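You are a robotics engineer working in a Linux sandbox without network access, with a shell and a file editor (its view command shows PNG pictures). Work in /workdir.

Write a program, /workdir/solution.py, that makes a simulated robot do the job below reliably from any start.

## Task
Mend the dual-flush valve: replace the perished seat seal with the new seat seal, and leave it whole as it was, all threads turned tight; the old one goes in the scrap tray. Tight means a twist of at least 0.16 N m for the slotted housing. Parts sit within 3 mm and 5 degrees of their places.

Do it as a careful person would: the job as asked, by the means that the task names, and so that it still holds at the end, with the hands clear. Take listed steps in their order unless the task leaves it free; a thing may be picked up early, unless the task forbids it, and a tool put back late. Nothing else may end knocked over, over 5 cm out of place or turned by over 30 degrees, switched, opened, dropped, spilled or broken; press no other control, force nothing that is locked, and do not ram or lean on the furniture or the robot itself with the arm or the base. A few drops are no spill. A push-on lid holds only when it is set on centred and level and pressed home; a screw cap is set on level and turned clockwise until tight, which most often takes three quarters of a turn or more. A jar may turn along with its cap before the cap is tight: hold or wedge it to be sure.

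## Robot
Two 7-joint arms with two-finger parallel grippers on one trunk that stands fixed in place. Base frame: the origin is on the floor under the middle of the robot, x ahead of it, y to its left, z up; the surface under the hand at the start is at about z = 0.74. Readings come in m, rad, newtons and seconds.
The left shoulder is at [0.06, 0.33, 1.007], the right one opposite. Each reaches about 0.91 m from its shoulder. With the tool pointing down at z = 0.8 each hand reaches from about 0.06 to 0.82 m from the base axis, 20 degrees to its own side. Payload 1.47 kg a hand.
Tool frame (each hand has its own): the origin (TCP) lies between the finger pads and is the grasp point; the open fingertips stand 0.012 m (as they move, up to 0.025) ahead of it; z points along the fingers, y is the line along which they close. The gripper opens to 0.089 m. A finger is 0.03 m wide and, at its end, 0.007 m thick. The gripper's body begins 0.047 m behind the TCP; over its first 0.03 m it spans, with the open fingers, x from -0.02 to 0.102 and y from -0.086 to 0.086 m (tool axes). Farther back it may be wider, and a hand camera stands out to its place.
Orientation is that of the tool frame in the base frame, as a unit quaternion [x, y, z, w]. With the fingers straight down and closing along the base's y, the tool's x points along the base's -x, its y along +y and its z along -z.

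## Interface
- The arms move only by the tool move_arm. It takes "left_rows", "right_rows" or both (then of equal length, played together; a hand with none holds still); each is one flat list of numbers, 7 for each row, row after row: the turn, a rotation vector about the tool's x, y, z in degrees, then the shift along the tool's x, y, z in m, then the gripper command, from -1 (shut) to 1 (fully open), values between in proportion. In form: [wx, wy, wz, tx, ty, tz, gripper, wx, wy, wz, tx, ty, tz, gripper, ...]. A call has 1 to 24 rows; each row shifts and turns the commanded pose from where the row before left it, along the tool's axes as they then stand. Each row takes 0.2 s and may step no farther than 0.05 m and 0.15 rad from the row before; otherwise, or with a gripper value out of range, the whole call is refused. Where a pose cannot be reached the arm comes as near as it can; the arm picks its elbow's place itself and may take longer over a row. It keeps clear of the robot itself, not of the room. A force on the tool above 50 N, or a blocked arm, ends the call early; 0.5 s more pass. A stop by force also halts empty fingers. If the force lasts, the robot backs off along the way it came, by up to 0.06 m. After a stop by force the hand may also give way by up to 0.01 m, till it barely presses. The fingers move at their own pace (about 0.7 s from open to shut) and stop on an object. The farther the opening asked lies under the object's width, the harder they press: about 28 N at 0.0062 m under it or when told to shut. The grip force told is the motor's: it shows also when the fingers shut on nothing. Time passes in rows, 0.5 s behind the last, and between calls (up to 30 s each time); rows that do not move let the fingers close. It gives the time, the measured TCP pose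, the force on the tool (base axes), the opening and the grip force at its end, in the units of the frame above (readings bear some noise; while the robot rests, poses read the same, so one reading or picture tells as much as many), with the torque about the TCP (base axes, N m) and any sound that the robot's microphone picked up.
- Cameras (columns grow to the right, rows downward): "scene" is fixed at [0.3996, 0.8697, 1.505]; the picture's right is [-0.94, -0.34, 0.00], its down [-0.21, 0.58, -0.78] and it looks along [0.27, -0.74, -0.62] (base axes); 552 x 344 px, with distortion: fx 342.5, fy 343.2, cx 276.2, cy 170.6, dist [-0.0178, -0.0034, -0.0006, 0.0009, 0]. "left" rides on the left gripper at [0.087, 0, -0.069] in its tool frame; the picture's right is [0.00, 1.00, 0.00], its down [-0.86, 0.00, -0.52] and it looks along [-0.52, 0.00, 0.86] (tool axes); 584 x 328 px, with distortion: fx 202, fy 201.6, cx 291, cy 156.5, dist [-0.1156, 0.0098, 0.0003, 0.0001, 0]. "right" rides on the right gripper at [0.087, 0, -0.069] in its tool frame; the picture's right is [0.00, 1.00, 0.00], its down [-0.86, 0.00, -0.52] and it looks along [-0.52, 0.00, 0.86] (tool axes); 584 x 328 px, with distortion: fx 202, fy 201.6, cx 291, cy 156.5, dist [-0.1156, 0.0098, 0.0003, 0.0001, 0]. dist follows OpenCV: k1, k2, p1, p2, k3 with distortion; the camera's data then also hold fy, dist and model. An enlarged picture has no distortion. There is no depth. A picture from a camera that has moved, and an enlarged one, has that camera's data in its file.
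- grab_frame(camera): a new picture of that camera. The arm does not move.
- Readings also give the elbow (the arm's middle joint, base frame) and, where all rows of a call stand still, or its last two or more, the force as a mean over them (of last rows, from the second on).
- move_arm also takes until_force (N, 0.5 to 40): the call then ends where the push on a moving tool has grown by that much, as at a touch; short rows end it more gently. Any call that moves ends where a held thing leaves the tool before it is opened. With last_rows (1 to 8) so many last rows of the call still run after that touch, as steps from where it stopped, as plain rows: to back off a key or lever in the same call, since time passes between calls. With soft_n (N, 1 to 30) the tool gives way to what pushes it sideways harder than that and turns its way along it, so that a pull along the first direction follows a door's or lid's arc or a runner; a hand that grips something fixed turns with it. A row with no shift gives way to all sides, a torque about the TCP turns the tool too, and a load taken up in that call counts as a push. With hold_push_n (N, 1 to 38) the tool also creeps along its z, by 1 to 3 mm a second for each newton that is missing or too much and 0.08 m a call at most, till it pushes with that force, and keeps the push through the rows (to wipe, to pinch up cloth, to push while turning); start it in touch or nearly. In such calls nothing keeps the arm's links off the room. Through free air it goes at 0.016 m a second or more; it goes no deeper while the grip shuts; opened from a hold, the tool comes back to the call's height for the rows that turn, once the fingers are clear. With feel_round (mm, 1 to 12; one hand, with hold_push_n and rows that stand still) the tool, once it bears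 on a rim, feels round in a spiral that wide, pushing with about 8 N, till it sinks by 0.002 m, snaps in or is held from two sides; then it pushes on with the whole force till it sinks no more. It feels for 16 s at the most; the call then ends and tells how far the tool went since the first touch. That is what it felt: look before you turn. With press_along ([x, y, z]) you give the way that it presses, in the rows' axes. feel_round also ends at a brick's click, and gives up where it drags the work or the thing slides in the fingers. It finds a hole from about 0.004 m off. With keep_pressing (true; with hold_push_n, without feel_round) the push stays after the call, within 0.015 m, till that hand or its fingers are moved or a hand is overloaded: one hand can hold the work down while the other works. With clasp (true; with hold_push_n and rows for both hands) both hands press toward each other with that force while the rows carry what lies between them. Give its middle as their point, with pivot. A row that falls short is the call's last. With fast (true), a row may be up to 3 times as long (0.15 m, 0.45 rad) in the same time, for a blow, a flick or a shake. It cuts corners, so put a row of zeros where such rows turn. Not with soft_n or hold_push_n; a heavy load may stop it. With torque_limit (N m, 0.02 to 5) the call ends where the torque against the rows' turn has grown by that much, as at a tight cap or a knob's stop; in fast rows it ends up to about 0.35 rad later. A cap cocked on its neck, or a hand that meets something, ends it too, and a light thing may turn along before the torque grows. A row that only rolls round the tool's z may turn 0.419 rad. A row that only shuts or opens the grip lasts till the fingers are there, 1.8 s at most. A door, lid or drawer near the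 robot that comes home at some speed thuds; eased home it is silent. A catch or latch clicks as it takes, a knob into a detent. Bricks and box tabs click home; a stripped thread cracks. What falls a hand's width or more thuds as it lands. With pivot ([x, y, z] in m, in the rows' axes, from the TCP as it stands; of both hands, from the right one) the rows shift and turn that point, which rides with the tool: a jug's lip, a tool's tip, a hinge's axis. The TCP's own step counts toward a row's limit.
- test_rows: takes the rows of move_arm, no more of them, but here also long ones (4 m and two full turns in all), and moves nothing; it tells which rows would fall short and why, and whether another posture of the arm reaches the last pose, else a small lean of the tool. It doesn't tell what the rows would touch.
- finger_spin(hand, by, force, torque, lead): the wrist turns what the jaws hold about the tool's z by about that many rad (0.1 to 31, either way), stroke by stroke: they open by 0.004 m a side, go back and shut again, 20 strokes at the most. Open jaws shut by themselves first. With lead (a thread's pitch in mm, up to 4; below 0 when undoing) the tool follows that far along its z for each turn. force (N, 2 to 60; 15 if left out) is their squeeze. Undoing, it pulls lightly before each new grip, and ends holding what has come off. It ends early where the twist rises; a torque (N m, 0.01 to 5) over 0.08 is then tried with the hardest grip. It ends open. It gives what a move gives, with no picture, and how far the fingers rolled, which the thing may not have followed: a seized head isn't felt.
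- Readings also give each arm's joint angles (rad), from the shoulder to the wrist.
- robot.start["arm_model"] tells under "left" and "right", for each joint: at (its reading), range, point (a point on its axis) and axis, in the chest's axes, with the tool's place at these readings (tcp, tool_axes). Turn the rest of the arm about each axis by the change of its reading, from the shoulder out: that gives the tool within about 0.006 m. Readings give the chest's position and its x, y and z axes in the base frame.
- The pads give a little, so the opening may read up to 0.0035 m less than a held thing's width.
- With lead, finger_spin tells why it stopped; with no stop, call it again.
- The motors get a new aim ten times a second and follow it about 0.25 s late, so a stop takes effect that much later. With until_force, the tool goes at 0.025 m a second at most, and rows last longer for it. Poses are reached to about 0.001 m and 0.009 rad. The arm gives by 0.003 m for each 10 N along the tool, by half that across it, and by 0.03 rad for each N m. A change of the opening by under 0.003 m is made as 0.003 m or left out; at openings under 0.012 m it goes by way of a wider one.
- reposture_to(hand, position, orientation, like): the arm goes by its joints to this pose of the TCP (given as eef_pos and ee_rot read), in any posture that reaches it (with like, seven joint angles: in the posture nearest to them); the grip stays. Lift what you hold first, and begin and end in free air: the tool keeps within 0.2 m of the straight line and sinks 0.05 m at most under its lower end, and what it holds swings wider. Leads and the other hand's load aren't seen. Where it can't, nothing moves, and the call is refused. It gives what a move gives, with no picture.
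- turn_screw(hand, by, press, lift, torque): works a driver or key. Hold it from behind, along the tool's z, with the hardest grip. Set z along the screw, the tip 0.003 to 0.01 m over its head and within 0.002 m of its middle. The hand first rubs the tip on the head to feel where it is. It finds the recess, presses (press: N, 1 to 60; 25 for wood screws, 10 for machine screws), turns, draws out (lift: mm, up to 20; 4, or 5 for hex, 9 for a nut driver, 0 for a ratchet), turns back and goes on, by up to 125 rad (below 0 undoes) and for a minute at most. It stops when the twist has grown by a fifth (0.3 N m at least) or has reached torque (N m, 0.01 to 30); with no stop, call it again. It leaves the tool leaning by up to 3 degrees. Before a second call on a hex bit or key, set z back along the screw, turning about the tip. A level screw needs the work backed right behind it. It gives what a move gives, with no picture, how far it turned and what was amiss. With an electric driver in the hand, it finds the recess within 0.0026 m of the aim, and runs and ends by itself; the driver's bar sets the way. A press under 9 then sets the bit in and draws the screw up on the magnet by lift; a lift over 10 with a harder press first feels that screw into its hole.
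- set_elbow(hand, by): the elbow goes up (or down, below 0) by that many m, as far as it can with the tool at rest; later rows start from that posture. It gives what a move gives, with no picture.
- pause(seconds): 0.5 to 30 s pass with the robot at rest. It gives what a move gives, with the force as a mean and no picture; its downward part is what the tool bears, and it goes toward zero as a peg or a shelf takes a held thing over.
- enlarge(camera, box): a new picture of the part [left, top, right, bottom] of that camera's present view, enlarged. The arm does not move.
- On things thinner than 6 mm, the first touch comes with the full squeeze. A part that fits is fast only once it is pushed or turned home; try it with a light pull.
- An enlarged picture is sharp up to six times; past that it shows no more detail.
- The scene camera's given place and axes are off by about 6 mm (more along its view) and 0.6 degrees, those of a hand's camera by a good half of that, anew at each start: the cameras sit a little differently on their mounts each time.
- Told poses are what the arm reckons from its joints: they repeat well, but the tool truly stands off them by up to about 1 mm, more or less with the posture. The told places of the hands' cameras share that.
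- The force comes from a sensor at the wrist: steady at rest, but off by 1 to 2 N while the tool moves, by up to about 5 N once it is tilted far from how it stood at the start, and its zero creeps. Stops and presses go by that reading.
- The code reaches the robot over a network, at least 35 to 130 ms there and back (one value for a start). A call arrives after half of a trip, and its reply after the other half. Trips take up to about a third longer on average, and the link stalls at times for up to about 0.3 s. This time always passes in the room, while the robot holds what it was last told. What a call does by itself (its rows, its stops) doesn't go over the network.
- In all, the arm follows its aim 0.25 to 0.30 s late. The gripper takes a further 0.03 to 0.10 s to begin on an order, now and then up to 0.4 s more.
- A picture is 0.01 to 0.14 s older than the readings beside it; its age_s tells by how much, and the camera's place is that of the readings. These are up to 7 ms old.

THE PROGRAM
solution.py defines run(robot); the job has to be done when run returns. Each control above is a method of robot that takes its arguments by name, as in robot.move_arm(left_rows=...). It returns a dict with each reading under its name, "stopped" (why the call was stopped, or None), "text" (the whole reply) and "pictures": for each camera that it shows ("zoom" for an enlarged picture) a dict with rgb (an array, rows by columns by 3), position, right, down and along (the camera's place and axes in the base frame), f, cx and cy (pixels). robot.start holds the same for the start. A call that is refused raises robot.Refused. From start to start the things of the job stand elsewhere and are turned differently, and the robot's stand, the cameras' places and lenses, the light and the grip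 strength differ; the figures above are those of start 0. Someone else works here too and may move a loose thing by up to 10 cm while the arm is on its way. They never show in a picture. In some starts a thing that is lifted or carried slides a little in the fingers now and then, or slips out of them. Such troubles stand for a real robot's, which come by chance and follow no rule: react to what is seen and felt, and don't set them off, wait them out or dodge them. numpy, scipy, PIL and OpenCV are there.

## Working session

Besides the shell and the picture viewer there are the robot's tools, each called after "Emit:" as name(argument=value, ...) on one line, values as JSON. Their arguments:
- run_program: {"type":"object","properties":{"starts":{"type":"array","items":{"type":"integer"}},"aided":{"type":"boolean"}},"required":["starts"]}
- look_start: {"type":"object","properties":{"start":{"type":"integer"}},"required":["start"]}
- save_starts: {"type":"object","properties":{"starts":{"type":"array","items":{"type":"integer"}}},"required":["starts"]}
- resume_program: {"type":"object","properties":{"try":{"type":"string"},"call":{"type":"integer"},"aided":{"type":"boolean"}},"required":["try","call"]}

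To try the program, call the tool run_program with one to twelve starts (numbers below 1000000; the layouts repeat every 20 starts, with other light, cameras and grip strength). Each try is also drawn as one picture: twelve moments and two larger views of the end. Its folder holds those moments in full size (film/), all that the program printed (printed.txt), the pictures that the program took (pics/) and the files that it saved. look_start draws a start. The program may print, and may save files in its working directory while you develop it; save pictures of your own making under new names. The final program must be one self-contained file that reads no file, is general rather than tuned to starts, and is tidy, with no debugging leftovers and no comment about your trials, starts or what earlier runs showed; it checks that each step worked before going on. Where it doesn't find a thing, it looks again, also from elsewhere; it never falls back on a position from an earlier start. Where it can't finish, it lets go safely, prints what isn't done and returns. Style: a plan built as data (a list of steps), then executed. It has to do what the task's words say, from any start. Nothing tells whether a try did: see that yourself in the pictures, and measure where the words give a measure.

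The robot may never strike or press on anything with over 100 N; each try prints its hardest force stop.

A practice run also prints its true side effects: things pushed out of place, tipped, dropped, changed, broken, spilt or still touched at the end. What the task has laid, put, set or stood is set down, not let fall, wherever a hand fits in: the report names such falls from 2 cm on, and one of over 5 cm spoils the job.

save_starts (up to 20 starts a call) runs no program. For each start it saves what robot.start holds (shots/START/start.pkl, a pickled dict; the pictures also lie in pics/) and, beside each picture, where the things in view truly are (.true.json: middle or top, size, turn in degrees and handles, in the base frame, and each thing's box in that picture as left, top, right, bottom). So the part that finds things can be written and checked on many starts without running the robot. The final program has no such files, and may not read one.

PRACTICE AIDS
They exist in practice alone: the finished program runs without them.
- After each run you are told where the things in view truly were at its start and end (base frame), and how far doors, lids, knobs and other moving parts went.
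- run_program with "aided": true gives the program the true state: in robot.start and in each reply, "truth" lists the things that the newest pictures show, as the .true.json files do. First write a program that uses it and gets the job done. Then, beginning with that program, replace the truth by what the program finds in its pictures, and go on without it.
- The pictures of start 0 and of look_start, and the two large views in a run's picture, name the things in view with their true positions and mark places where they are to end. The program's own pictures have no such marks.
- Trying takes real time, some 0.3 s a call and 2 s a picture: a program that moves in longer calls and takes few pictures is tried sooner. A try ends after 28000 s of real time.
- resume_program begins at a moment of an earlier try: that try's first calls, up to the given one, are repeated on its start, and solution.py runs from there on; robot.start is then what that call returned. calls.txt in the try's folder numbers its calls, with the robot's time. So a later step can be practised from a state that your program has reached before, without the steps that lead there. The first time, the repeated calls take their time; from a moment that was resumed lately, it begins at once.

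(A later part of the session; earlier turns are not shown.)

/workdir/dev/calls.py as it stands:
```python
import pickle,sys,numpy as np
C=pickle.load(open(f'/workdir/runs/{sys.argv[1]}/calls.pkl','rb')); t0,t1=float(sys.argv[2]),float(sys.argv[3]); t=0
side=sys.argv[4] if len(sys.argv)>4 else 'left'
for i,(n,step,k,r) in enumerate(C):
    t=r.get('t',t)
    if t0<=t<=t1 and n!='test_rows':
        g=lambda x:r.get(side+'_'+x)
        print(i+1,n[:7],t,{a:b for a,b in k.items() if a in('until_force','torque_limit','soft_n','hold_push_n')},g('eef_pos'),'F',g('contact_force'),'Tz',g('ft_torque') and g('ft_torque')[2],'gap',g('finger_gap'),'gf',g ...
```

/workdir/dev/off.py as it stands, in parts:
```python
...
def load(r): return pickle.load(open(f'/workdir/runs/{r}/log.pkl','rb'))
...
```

```bash
cd /workdir && python3 - <<'EOF'
import pickle
for r,t0,t1,side in(('032_start42',745,820,'right'),('032_start46',236,300,'right')):
    C=pickle.load(open(f'runs/{r}/calls.pkl','rb')); t=0; last=None
    for n,step,k,rep in C:
        t=rep.get('t',t)
        if t0<=t<=t1 and side+'_joint angles' in rep:
            j=[round(x,1) for x in rep[side+'_joint angles']]
            if j!=last: print(t,n,rep[side+'_eef_pos'],j)
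            last=j
EOF
grep -n -i -m5 refus runs/032_start42/calls.txt; grep -n "reposture" runs/032_start42/calls.txt | cut -c1-330 | sed -n 1,12p
```

```text
746.7 move_arm [0.4255, -0.0411, 0.8109] [-0.4, 0.3, 1.1, 2.5, -2.2, 0.4, -0.9]
749.7 move_arm [0.4249, -0.0406, 0.7762] [-0.4, 0.4, 1.0, 2.5, -2.3, 0.6, -0.9]
750.9 move_arm [0.4248, -0.0422, 0.7711] [-0.3, 0.5, 1.0, 2.5, -2.3, 0.6, -0.8]
753.8 move_arm [0.4246, -0.0414, 0.8018] [-0.4, 0.3, 1.1, 2.5, -2.2, 0.5, -0.9]
755.8 move_arm [0.4251, -0.0421, 1.0468] [-0.9, -0.8, 1.1, 2.1, -2.1, -0.9, -0.6]
757.1 move_arm [0.4254, -0.0424, 1.1079] [-1.0, -0.8, 1.0, 1.9, -2.2, -1.0, -0.5]
818.2 reposture_to [0.43, -0.0449, 1.1075] [-0.1, 0.1, 0.4, 1.6, -2.5, -1.1, -1.4]
819.5 move_arm [0.429, -0.0455, 1.0472] [-0.1, 0.2, 0.4, 1.8, -2.4, -1.0, -1.5]
236.0 move_arm [0.2907, -0.7762, 0.821] [0.6, -1.0, -1.7, 2.5, -2.2, 1.0, -1.4]
237.8 move_arm [0.29, -0.7762, 1.0446] [0.4, -1.0, -1.1, 2.3, -1.5, 1.2, -1.9]
241.3 move_arm [0.5483, -0.3218, 1.0465] [1.1, -0.6, -0.9, 2.4, -1.2, 0.8, -1.9]
242.9 move_arm [0.5485, -0.3217, 0.9102] [1.2, -0.2, -1.2, 2.5, -1.6, 0.4, -1.4]
245.3 move_arm [0.5473, -0.3207, 0.8657] [1.1, 0.1, -1.2, 2.4, -2.0, 0.1, -0.9]
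248.5 move_arm [0.6048, -0.3397, 0.8639] [0.7, 0.4, -0.9, 2.1, -2.1, -0.1, -0.7]
251.1 move_arm [0.6048, -0.3393, 0.8783] [0.9, 0.4, -1.1, 2.1, -2.0, -0.2, -0.7]
254.3 move_arm [0.6044, -0.337, 1.0315] [1.2, 0.7, -1.7, 1.8, -2.2, -0.8, -0.4]
255.3 move_arm [0.6042, -0.3371, 1.0537] [1.2, 0.7, -1.7, 1.7, -2.2, -0.8, -0.4]
256.5 move_arm [0.6046, -0.3381, 1.1126] [1.1, 0.7, -1.7, 1.5, -2.3, -1.0, -0.3]
278.6 reposture_to [0.4834, -0.7354, 1.113] [-1.1, 0.7, 0.2, 0.8, -2.6, -1.3, -1.0]
279.8 move_arm [0.4829, -0.7346, 1.1133] [-1.1, 0.6, 0.2, 0.8, -2.6, -1.3, -1.0]
280.9 reposture_to [0.4647, -0.7005, 1.1128] [-1.2, 0.7, 0.3, 0.9, -2.6, -1.4, -1.3]
578:578 818.2 s reposture_to
591:591 840.5 s reposture_to
674:674 959.1 s reposture_to
675:675 961.4 s reposture_to
```

```bash
cd /workdir && python3 dev/calls.py 032_start43 424 450 left; grep -h "tube err" runs/032_start*/dev.txt; for r in runs/032_start*; do echo $r $(sed -n '/# fit the new seal/,/# fit the lift/p' $r/dev.txt | grep -E "hand new|slide|down" | sed -n 3,5p | cut -c1-100 | sed 's/hand new seat//'); done; cat dev/lm.py
```

```text
292 move_ar 424.1 {} [0.6082, -0.0372, 1.0456] F [0.0, -0.1, 0.1] Tz 0.0 gap 0.0364 gf 4.8  
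293 move_ar 426.6 {'until_force': 6} [0.607, -0.037, 1.0166] F [0.2, 0.0, 0.4] Tz 0.0 gap 0.0364 gf 4.7  
294 enlarge 426.6 {} None F None Tz None gap None gf None  
295 move_ar 428.1 {'until_force': 6} [0.6063, -0.038, 1.0067] F [0.0, 0.0, 0.5] Tz 0.0 gap 0.0364 gf 5.4  
296 move_ar 428.8 {'until_force': 6} [0.6066, -0.0367, 1.007] F [0.2, -0.5, 0.3] Tz 0.04 gap 0.0364 gf 5.7  
297 move_ar 430.5 {'until_force': 5} [0.607, -0.0371, 0.9996] F [0.5, -1.3, -0.2] Tz 0.01 gap 0.036 gf 5.5 stopped in row 6 (left hand): the force on the tool changed by as much 
298 move_ar 431.3 {} [0.607, -0.0373, 1.0008] F [0.2, -0.5, 0.5] Tz -0.02 gap 0.036 gf 5.9  
299 move_ar 432.6 {'until_force': 5} [0.6072, -0.0373, 0.9977] F [0.2, -0.2, 0.5] Tz 0.01 gap 0.036 gf 5.2 stopped in row 4 (left hand): the force on the tool changed by as much 
300 move_ar 433.4 {} [0.6072, -0.0376, 0.9981] F [0.1, -0.1, 0.4] Tz 0.0 gap 0.036 gf 5.5  
301 move_ar 434.8 {'until_force': 5} [0.6066, -0.0376, 0.9954] F [0.1, -0.3, 0.5] Tz 0.01 gap 0.036 gf 4.6 stopped in row 5 (left hand): the force on the tool changed by as much 
302 move_ar 435.6 {} [0.607, -0.0376, 0.9965] F [0.1, -0.1, 0.2] Tz 0.0 gap 0.0355 gf 5.8  
303 enlarge 435.6 {} None F None Tz None gap None gf None  
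304 move_ar 437.3 {'until_force': 5} [0.6069, -0.0375, 0.9931] F [0.4, -0.3, 0.7] Tz 0.0 gap 0.0473 gf 27.8 stopped in row 5 (left hand): the force on the tool changed by as much 
305 move_ar 438.0 {} [0.6064, -0.0368, 0.9933] F [0.1, -0.3, 0.4] Tz 0.02 gap 0.0476 gf 27.9  
306 move_ar 439.3 {'until_force': 5} [0.6068, -0.0373, 0.9932] F [0.3, -0.4, 1.0] Tz -0.01 gap 0.0473 gf 28.3 stopped in row 4 (left hand): the force on the tool changed by as much 
307 move_ar 440.1 {} [0.6069, -0.0373, 0.9932] F [0.1, -0.1, 1.1] Tz -0.02 gap 0.0476 gf 27.8  
308 move_ar 441.4 {'until_force': 5} [0.6071, -0.0374, 0.9931] F [-0.1, -0.1, 1.4] Tz 0.0 gap 0.0476 gf 28.4 stopped in row 4 (left hand): the force on the tool changed by as much 
309 move_ar 442.1 {} [0.6062, -0.0366, 0.9935] F [1.2, -1.4, 1.0] Tz 0.01 gap 0.0476 gf 27.9  
310 enlarge 442.1 {} None F None Tz None gap None gf None  
311 move_ar 443.6 {'until_force': 5} [0.6065, -0.0365, 0.9933] F [0.3, -1.0, 1.3] Tz 0.02 gap 0.0476 gf 28.3 stopped in row 3 (left hand): the force on the tool changed by as much 
312 move_ar 444.3 {} [0.6066, -0.0366, 0.9934] F [0.3, -0.3, 1.3] Tz 0.0 gap 0.0476 gf 28.1  
313 move_ar 445.5 {'until_force': 5} [0.6066, -0.0369, 0.9932] F [0.3, -0.2, 1.2] Tz 0.0 gap 0.0476 gf 27.6 stopped in row 3 (left hand): the force on the tool changed by as much 
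314 move_ar 446.3 {} [0.6066, -0.0369, 0.9933] F [-0.1, -0.3, 0.9] Tz 0.01 gap 0.0476 gf 27.0  
315 move_ar 447.5 {'until_force': 5} [0.6067, -0.0371, 0.9932] F [0.2, 0.1, 1.4] Tz -0.02 gap 0.0476 gf 27.9 stopped in row 3 (left hand): the force on the tool changed by as much 
316 grab_fr 447.5 {} None F None Tz None gap None gf None  
  tube err [0.2, -0.2, 0.3] left
  tube err [0.1, 0.7, -0.3] right
  tube err [0.7, 0.5, 0.4] right
  tube err [1.2, 0.8, 1.2] right
  tube err [0.7, 0.0, 0.1] right
  tube err [0.9, 1.7, 0.5] left
  tube err [0.4, -0.1, 0.5] right
  tube err [0.3, 0.7, -0.5] left
  tube err [0.4, 0.4, -0.1] right
  tube err [1.1, 0.1, 0.7] right
  tube err [0.4, -0.1, 0.1] right
  tube err [0.6, -0.2, 0.9] left
runs/032_start40 t=337.3 q=0.85 tilt=1.3 err=[0.2, -0.5, 1.2] T=0 yaw=-113.0 slide [0.4, 0.2, -2.5] gap 0.0364 gf 4.6 down -0.3 [ 0.8 -0.8 -1.1] stops 1
runs/032_start41 t=332.1 q=0.63 tilt=0.9 err=[-1.0, 0.7, 0.0] T=1 yaw=-133.0 slide [0.5, 0.2, -1.5] gap 0.0364 gf 5.5 down 0.1 [0.8 0.4 0.6] stops 1
runs/032_start42 t=348.9 q=0.45 tilt=1.1 err=[-0.1, 0.0, 1.4] T=2 yaw=-90.0 slide [-0.2, 0.1, -0.2] gap 0.0367 gf 5.3 down 0.6 [ 1.1 -0.6 -0.6] stops 1
runs/032_start43 t=426.6 q=0.81 tilt=1.3 err=[-0.6, 0.2, 0.9] T=1 yaw=-91.0 slide [0.3, -0.3, -1.3] gap 0.0364 gf 4.7 t=435.6 NONE true=([0.611, -0.039, 0.982], 14) seen=True
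runs/032_start44 t=350.4 q=0.91 tilt=2.0 err=[-0.5, -0.2, 1.0] T=1 yaw=-104.0 slide [0.0, -0.0, -2.6] gap 0.0356 gf 6.1 down 2.0 [ 0.8 -0.1 -0.3] stops 1
runs/032_start45 t=334.6 q=0.85 tilt=1.4 err=[-0.6, 1.0, 0.7] T=0 yaw=-107.0 slide [-0.3, 0.2, -1.6] gap 0.0363 gf 5.9 down 0.2 [0.1 0.1 0.5] stops 1
runs/032_start46 t=609.2 q=0.85 tilt=0.8 err=[-0.6, -0.8, 0.9] T=1 yaw=-119.0 slide [0.6, -0.0, -2.9] gap 0.0359 gf 5.3 down -0.0 [-0.7 -0.2 1.7] stops 1
runs/032_start47 t=327.6 q=0.88 tilt=1.4 err=[-0.2, 0.8, 0.6] T=0 yaw=-112.0 slide [-0.0, 0.2, -4.1] gap 0.036 gf 5.1 down 0.4 [-1.4 -1.4 -0.9] stops 1
runs/032_start48 t=348.8 q=0.56 tilt=1.9 err=[-0.1, -0.8, 0.3] T=2 yaw=-117.0 slide [0.5, -0.2, -3.2] gap 0.0364 gf 5.3 down 0.1 [-1.8 0.7 1.9] stops 0
runs/032_start49 t=347.7 q=0.94 tilt=1.0 err=[0.5, -0.9, 0.3] T=1 yaw=-125.0 slide [1.2, 0.1, -2.7] gap 0.0364 gf 5.2 down 0.1 [ 0.1 -0.6 1.3] stops 1
runs/032_start50 t=339.6 q=0.85 tilt=0.7 err=[-0.6, 0.1, 0.4] T=1 yaw=-118.0 slide [0.2, -0.1, -1.1] gap 0.0365 gf 5.6 down -0.3 [ 0.1 -2. 0.2] stops 1
runs/032_start51 t=335.6 q=0.71 tilt=1.5 err=[0.6, -0.8, 1.3] T=1 yaw=-94.0 slide [0.1, 0.1, -2.9] gap 0.0363 gf 5.3 down -0.3 [ 0. -0.1 0.5] stops 1
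import sys; sys.path.insert(0,'/workdir/dev')
from off import *
L=load(sys.argv[1]); t0,t1=float(sys.argv[2]),float(sys.argv[3]); tags=sys.argv[4].split(',') if len(sys.argv)>4 and sys.argv[4] else None
BY={p.name:p for p in PARTS.values()}
ims=[]
for e in L:
    if not t0<=e['t']<=t1 or (tags and e['tag'] not in tags): continue
    p,R=e['pose']; eye,ax=e['mount']; v=View(e['pic'],p+R@eye,R@ax)
    items=[(BY[n].shape,Fix(b,a)) for n,b,a,q in e.get('fix',[])]
    im=draw(v,items,1,0.8,f"{e['t']} {e['tag']} "+' '.join(f"{f[3]:.2f}" for f in e.get('fix',[])))
    ims.append(cv2.resize(im,(584,328),interpolation=cv2.INTER_AREA))
print(len(ims)); sheet(ims[:15],3 if len(ims)>4 else 2,'/workdir/m.png')
```

```bash
cd /workdir && python3 dev/lm.py 032_start43 417 600 gauge
```

```text
14
```

View /workdir/m.png

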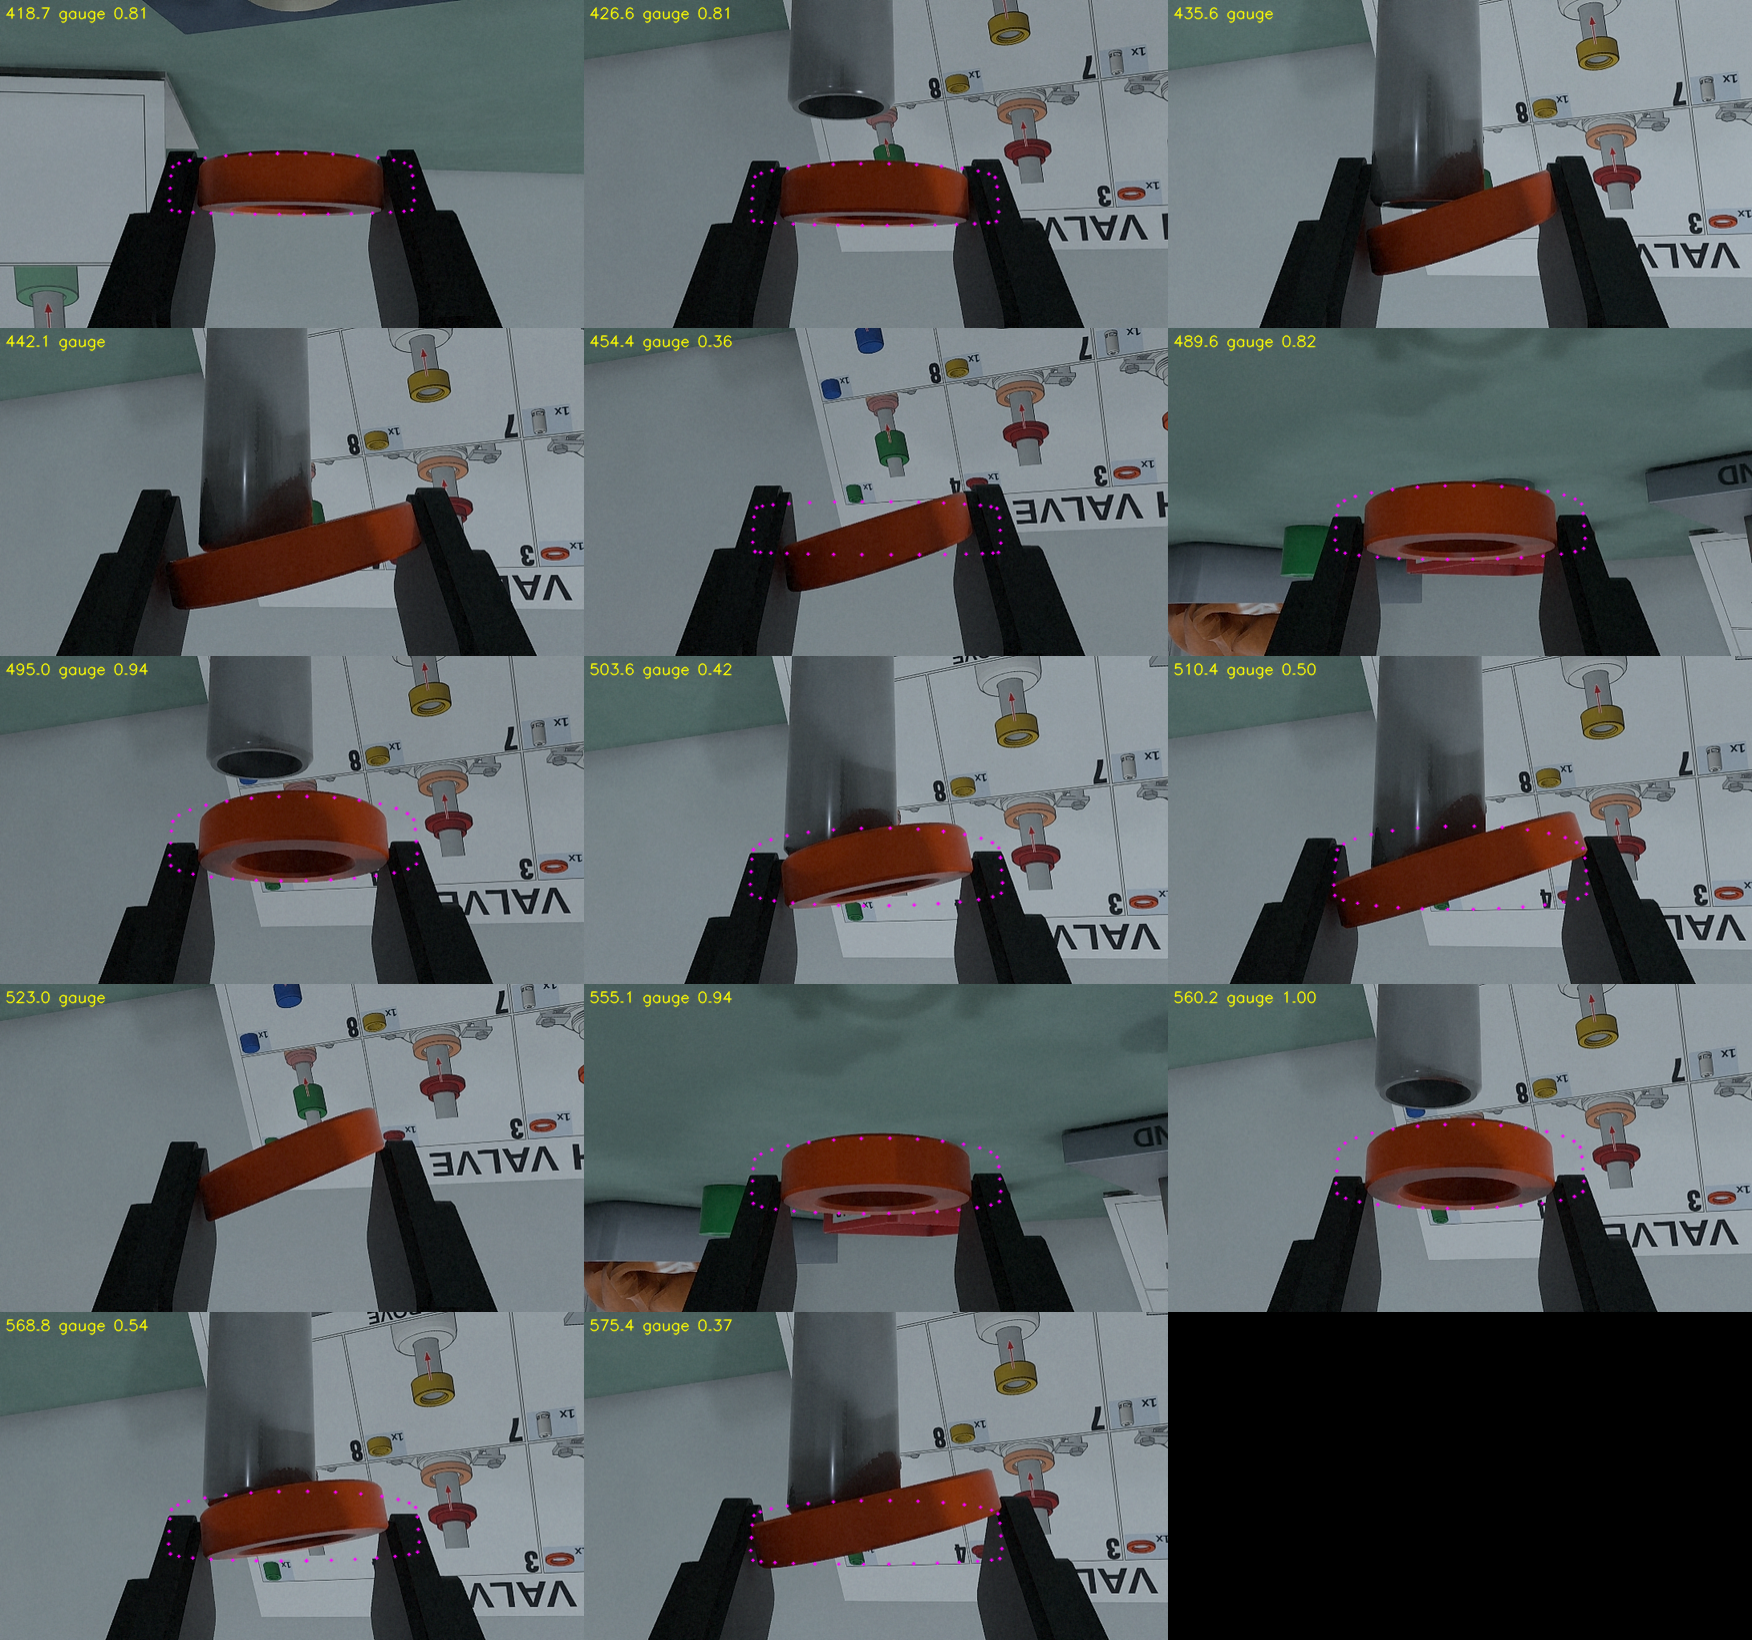

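```bash
cd /workdir && sed -n '/# take off the ballast/,/# fit the new seal/p' runs/032_start43/dev.txt | cut -c1-200; python3 - <<'EOF'
import pickle
L=pickle.load(open('runs/032_start43/log.pkl','rb'))
last={}
for e in L:
    for n,t in e['truth'].items():
        if n not in('top cap','stop collar','slotted housing','ballast ring','half-flush float','lift disc','perished seat seal','new seat seal'):
            s={k:v for k,v in t.items() if k!='box'}
            if s!=last.get(n): print(e['t'],s)
            last[n]=s
EOF
```

```text
# take off the ballast ring t=159.6 call=109
  hand ballast r t=175.1 q=0.74 tilt=0.1 err=[1.5, 0.6, 1.5] T=0 yaw=-90.0
     slide [-0.1, 0.0, -0.5] gap 0.0352 gf 27.7
  choose right lay at [-0.11 -0.16] d 0.46 lean 42 swing 16 room 40.8 cost 0.026 spent 1
  near ballast r t=191.1 q=0.89 tilt=0.0 err=[1.5, 0.8, 0.2] T=0 yaw=-102.0
# take off the float t=191.1 call=129
  hand half-flus t=208.1 q=0.83 tilt=0.3 err=[1.0, 0.8, 1.4] T=1 yaw=-90.0
     slide [0.9, 0.1, -16.7] gap 0.044 gf 28.1
  choose right lay at [-0.08 -0.38] d 0.47 lean 42 swing 16 room 55.8 cost 0.039 spent 1
   ! t=220.5 ['stopped in row 1 (right hand): the held thing left the tool; the commanded pose is now the measured one']
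Trouble while trying to take off the float: stopped in row 1 (right hand): the held thing left the tool; the commanded pose is now the measured one
  LOSS half-flush float t 223.1 hand at [-0.08  -0.38   0.015] now (array([-0.065, -0.386,  0.019]), 0) True
  spot half-flus t=231.0 q=0.96 tilt=0.0 err=[-0.3, 1.0, 1.2] T=0 yaw=-99.0
  exam half-flus t=231.0 q=0.95 tilt=0.0 err=[0.8, 1.3, 0.3] T=0 yaw=-99.0
  choose right pick at [-0.07 -0.38] d 0.49 lean 42 swing 36 room 25.8 cost 0.0 spent 2
  near half-flus t=238.9 q=0.78 tilt=0.0 err=[0.3, 1.7, 0.6] T=0 yaw=-99.0
  hand half-flus t=246.7 q=0.71 tilt=0.2 err=[-0.2, 0.7, 1.1] T=0 yaw=-99.0
     slide [0.2, -0.2, 0.2] gap 0.0444 gf 27.8
  choose right lay at [-0.08 -0.38] d 0.47 lean 42 swing 16 room 55.2 cost 0.039 spent 1
   ! t=254.8 ['stopped in row 14 (right hand): the held thing left the tool; the commanded pose is now the measured one']
Trouble while trying to take off the float: stopped in row 14 (right hand): the held thing left the tool; the commanded pose is now the measured one
  LOSS half-flush float t 257.4 hand at [-0.08  -0.38   0.081] now (array([-0.044, -0.417,  0.019]), 0) True
  spot half-flus t=265.1 q=0.99 tilt=0.0 err=[0.4, 2.0, 1.2] T=0 yaw=-71.0
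  exam half-flus t=265.1 q=0.94 tilt=0.0 err=[0.8, 1.3, 0.6] T=0 yaw=-71.0
  choose right pick at [-0.05 -0.41] d 0.52 lean 42 swing 36 room 25.1 cost 0.0 spent 2
  near half-flus t=274.5 q=0.79 tilt=0.0 err=[-0.3, 1.2, 0.9] T=0 yaw=-71.0
  hand half-flus t=281.9 q=0.74 tilt=0.1 err=[0.2, 0.6, 1.1] T=0 yaw=-71.0
     slide [0.2, -0.1, -0.3] gap 0.0449 gf 27.7
  choose right lay at [-0.08 -0.38] d 0.47 lean 42 swing 16 room 55.3 cost 0.039 spent 1
  near half-flus t=299.2 q=0.73 tilt=0.0 err=[1.2, 0.3, 0.6] T=0 yaw=-48.0
# take off the lift disc t=299.2 call=207
   ! t=318.0 ['stopped in row 13 (right hand): the held thing left the tool; the commanded pose is now the measured one']
Trouble while trying to take off the lift disc: stopped in row 13 (right hand): the held thing left the tool; the commanded pose is now the measured one
  LOSS lift disc t 320.6 hand at [-0.001 -0.001  0.259] now (array([-0.001, -0.001,  0.096]), 0) False
  hand lift disc t=340.2 q=0.85 tilt=0.4 err=[1.1, 0.6, 1.6] T=0 yaw=-85.0
     slide [-5.9, -0.1, -0.3] gap 0.0316 gf 27.9
  choose right lay at [-0.32  0.12] d 0.47 lean 42 swing 16 room 86.5 cost 0.043 spent 1
  near lift disc t=357.9 q=0.96 tilt=0.0 err=[0.2, 1.4, 1.1] T=0 yaw=-53.0
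# lay the perished seal in the scrap tray t=357.9 call=242
  hand perished  t=374.7 q=0.68 tilt=1.3 err=[4.9, 1.0, 0.9] T=1 yaw=-89.0
     slide [0.4, 0.1, -3.2] gap 0.0308 gf 13.2
  tray ([6.4, -2.9], 0)
  choose right lay at [ 0.04 -0.28] d 0.59 lean 32 swing 16 room 7.1 cost 0.0 spent 1
  tray ([5.6, -1.6], 0)
  intray perished  t=396.8 q=0.84 tilt=0.0 err=[1.2, 1.2, 1.2] T=0 yaw=-116.0
# fit the new seal t=396.8 call=268
7.0 {'name': 'scrap', 'top': [0.659, -0.313, 0.744], 'size': [0.124, 0.124], 'yaw': -70.0}
9.9 {'name': 'repair stand', 'centre': [0.61, -0.04, 0.859], 'size': [0.16, 0.16, 0.239], 'yaw': -90.0, 'tilt': 0, 'foot_top_z': [0.74, 0.979]}
13.0 {'name': 'dual-flush valve leaflet', 'centre': [0.85, 0.04, 0.873], 'size': [0.42, 0.193, 0.265], 'yaw': -85.0, 'tilt': 0, 'foot_top_z': [0.74, 1.005]}
13.0 {'name': 'scrap tray', 'centre': [0.659, -0.313, 0.757], 'size': [0.13, 0.13, 0.035], 'yaw': -70.0, 'tilt': 0, 'foot_top_z': [0.74, 0.775]}
14.4 {'name': 'new seal board', 'centre': [0.6, 0.271, 0.75], 'size': [0.11, 0.12, 0.021], 'yaw': -63.0, 'tilt': 0, 'foot_top_z': [0.74, 0.761]}
220.5 {'name': 'work t-shirt', 'centre': [0.64, -0.709, 0.786], 'corners': [[0.549, -0.642, 0.801], [0.58, -0.818, 0.755], [0.78, -0.779, 0.748], [0.691, -0.582, 0.748]], 'top_z': 0.886, 'own_corners': [[0.642, -0.832, 0.748], [0.62, -0.694, 0.745], [0.766, -0.801, 0.746], [0.578, -0.782, 0.745]], 'lies_open': 0.13, 'neck': [0.67, -0.58, 0.748]}
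220.5 {'name': 'laundry tub', 'centre': [0.66, -0.7, 0.77], 'size': [0.34, 0.28, 0.06], 'yaw': 0.0, 'tilt': 0, 'foot_top_z': [0.74, 0.8]}
318.0 {'name': 'repair stand', 'centre': [0.606, -0.044, 0.859], 'size': [0.16, 0.16, 0.239], 'yaw': -90.0, 'tilt': 0, 'foot_top_z': [0.74, 0.979]}
418.7 {'name': 'new seal board', 'centre': [0.599, 0.272, 0.75], 'size': [0.11, 0.12, 0.021], 'yaw': -63.0, 'tilt': 0, 'foot_top_z': [0.74, 0.761]}
```

```bash
cd /workdir && python3 dev/lm.py 032_start43 150 400 gauge,look,overlook,lies_in_tray
```

```text
11
```

View /workdir/m.png

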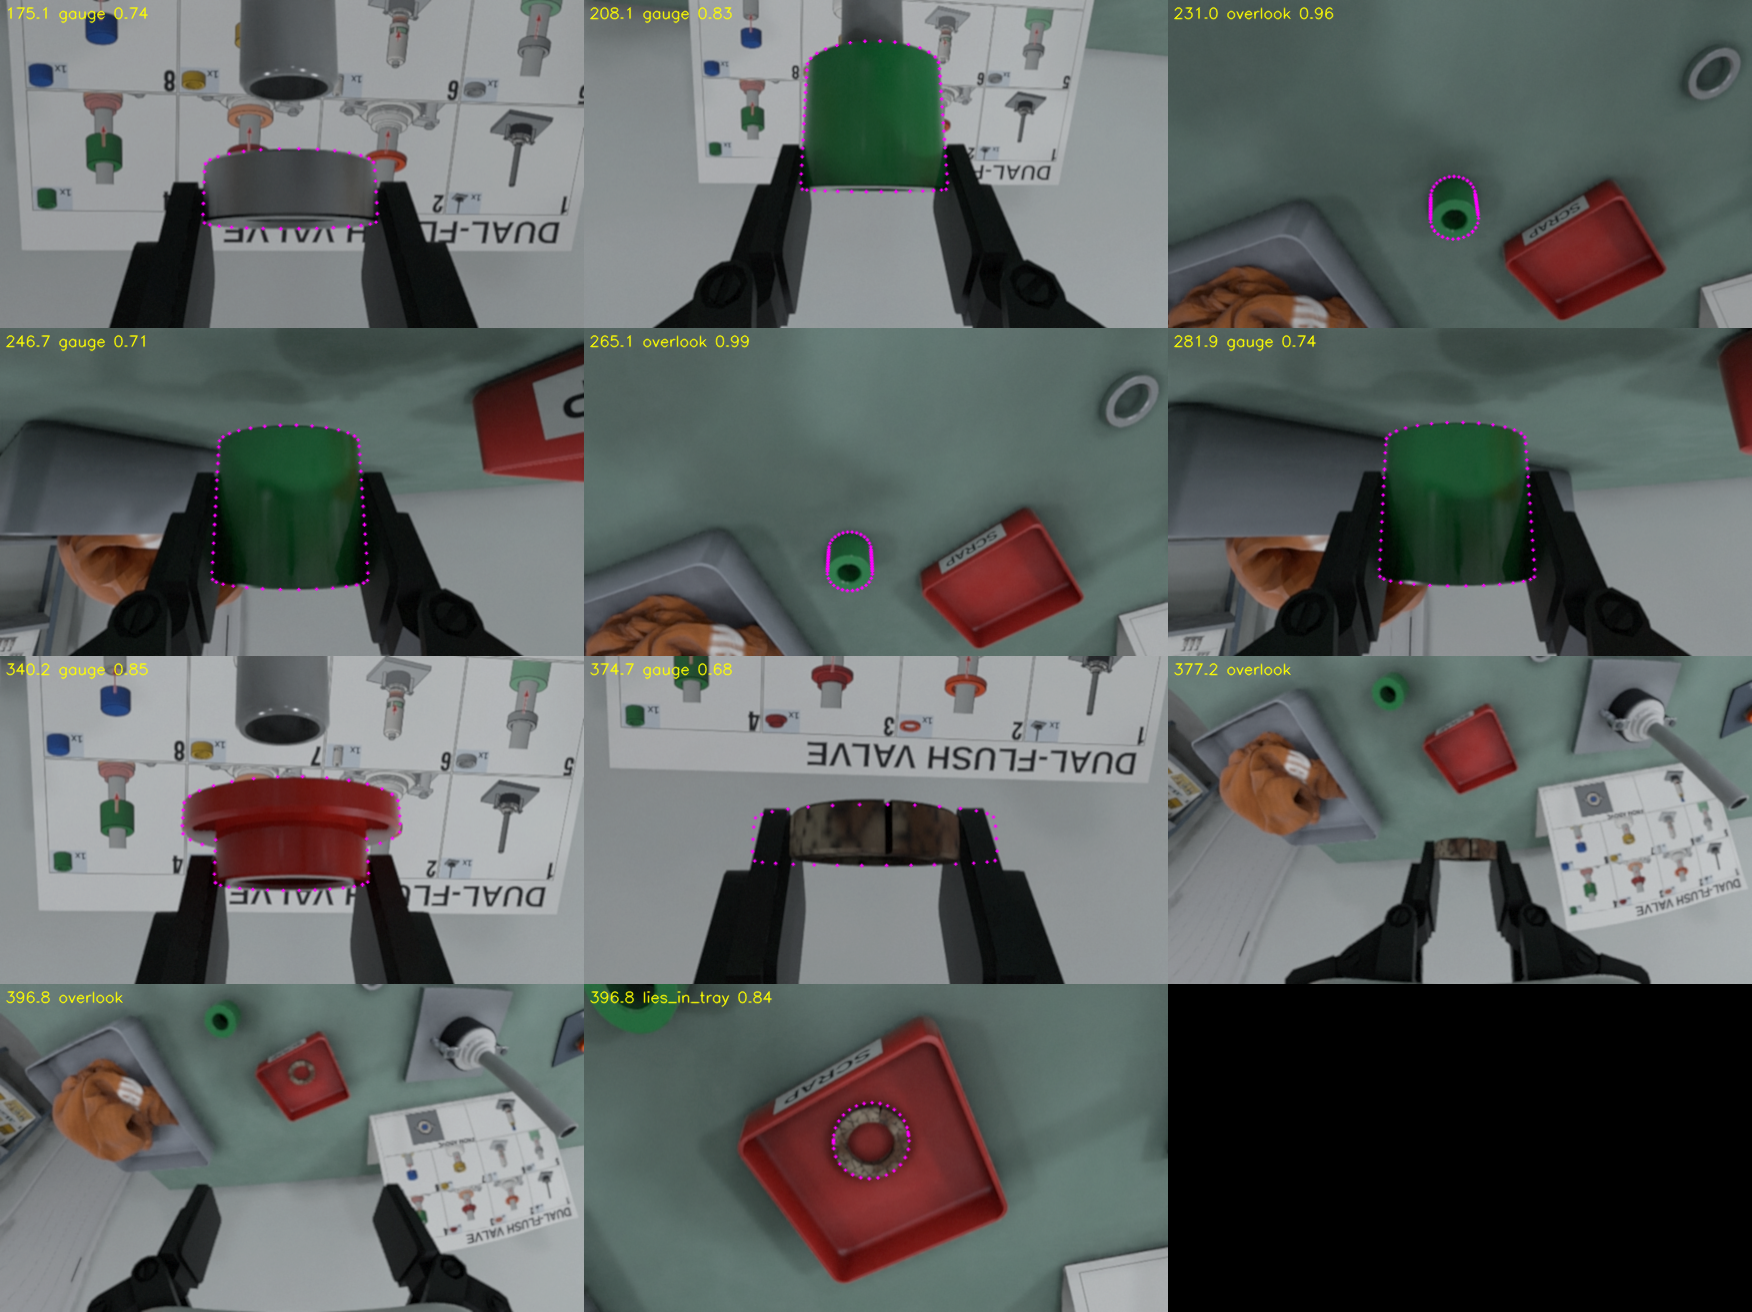

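```bash
cd /workdir && python3 dev/calls.py 032_start43 299 341 right; python3 - <<'EOF'
import pickle,glob,numpy as np
for r in sorted(glob.glob('runs/0[23]*')):
    try: L=pickle.load(open(r+'/log.pkl','rb'))
    except Exception: continue
    last=None
    for e in L:
        t=e['truth'].get('repair stand')
        if t:
            c=np.array([*t['centre'][:2],t['yaw']/1000])
            if last is not None and np.abs(c-last).max()>0.0011: print(r,e['t'],e['step'],np.round((c-last)*1e3))
            if last is None or np.abs(c-last).max()>0.0011: last=c
EOF
```

```text
206 move_ar 299.2 {'until_force': 6} [0.5269, -0.4154, 0.8225] F [-0.3, -0.3, -0.4] Tz 0.04 gap 0.0624 gf 0.2  
207 enlarge 299.2 {} None F None Tz None gap None gf None  
208 move_ar 300.8 {} [0.5251, -0.4155, 1.0455] F [-0.6, 0.0, -0.3] Tz 0.02 gap 0.0624 gf 0.2  
210 move_ar 304.2 {} [0.5484, -0.053, 1.047] F [-0.5, -0.3, -0.3] Tz 0.0 gap 0.0624 gf 0.2  
211 move_ar 305.9 {} [0.5466, -0.0521, 0.9107] F [-0.5, -0.2, -0.4] Tz 0.01 gap 0.0624 gf 0.0  
212 move_ar 309.0 {'until_force': 8} [0.547, -0.0518, 0.8662] F [0.0, -0.2, -0.4] Tz 0.01 gap 0.0624 gf 0.1  
213 move_ar 311.9 {'until_force': 6} [0.6064, -0.0411, 0.8659] F [-0.2, -0.1, -0.6] Tz 0.0 gap 0.0624 gf 0.0  
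214 move_ar 313.1 {} [0.6064, -0.0408, 0.8663] F [-0.2, 0.2, -0.2] Tz -0.01 gap 0.0313 gf 28.0  
215 move_ar 314.4 {'until_force': 14} [0.6058, -0.0408, 0.8803] F [-0.5, 0.0, -0.8] Tz -0.01 gap 0.0313 gf 28.0  
216 move_ar 318.0 {} [0.605, -0.0408, 1.0355] F [-0.5, -0.2, -0.2] Tz 0.01 gap 0.0 gf 22.8 stopped in row 13 (right hand): the held thing left the tool; the comm 
217 grab_fr 318.0 {} None F None Tz None gap None gf None  
218 pause 320.6 {} [0.605, -0.0407, 1.0355] F [-0.4, -0.3, -0.3] Tz 0.03 gap 0.0 gf 23.0  
219 grab_fr 320.6 {} None F None Tz None gap None gf None  
220 pause 322.6 {} [0.605, -0.0407, 1.0355] F [-0.5, -0.3, -0.3] Tz 0.02 gap 0.0 gf 22.5  
221 move_ar 323.8 {} [0.605, -0.0407, 1.0355] F [-0.6, -0.4, -0.2] Tz 0.03 gap 0.0632 gf 0.0  
223 move_ar 324.7 {} [0.6049, -0.0407, 1.0457] F [-0.3, 0.0, 0.0] Tz -0.02 gap 0.0632 gf 0.0  
225 move_ar 326.4 {} [0.5479, -0.0519, 1.0465] F [-0.3, 0.1, -0.6] Tz -0.03 gap 0.0632 gf 0.1  
226 move_ar 328.1 {} [0.547, -0.0519, 0.9114] F [-0.4, 0.0, -0.4] Tz -0.02 gap 0.0632 gf 0.0  
227 move_ar 330.8 {'until_force': 8} [0.5478, -0.0531, 0.866] F [-0.5, 0.0, -0.2] Tz -0.01 gap 0.0632 gf 0.2  
228 move_ar 333.8 {'until_force': 6} [0.6064, -0.0397, 0.8658] F [-0.6, 0.0, -0.4] Tz -0.01 gap 0.0632 gf 0.1  
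229 move_ar 334.9 {} [0.6071, -0.0421, 0.866] F [0.9, -2.7, -0.4] Tz -0.03 gap 0.0316 gf 28.1  
230 move_ar 336.3 {'until_force': 14} [0.6068, -0.0425, 0.8788] F [1.8, -2.7, -1.4] Tz -0.02 gap 0.0316 gf 27.9  
231 move_ar 340.2 {} [0.6054, -0.0419, 1.0358] F [-0.5, -0.3, -0.2] Tz 0.01 gap 0.0316 gf 27.9  
232 enlarge 340.2 {} None F None Tz None gap None gf None  
runs/032_start43 318.0 take off the lift disc [-4. -4.  0.]
```

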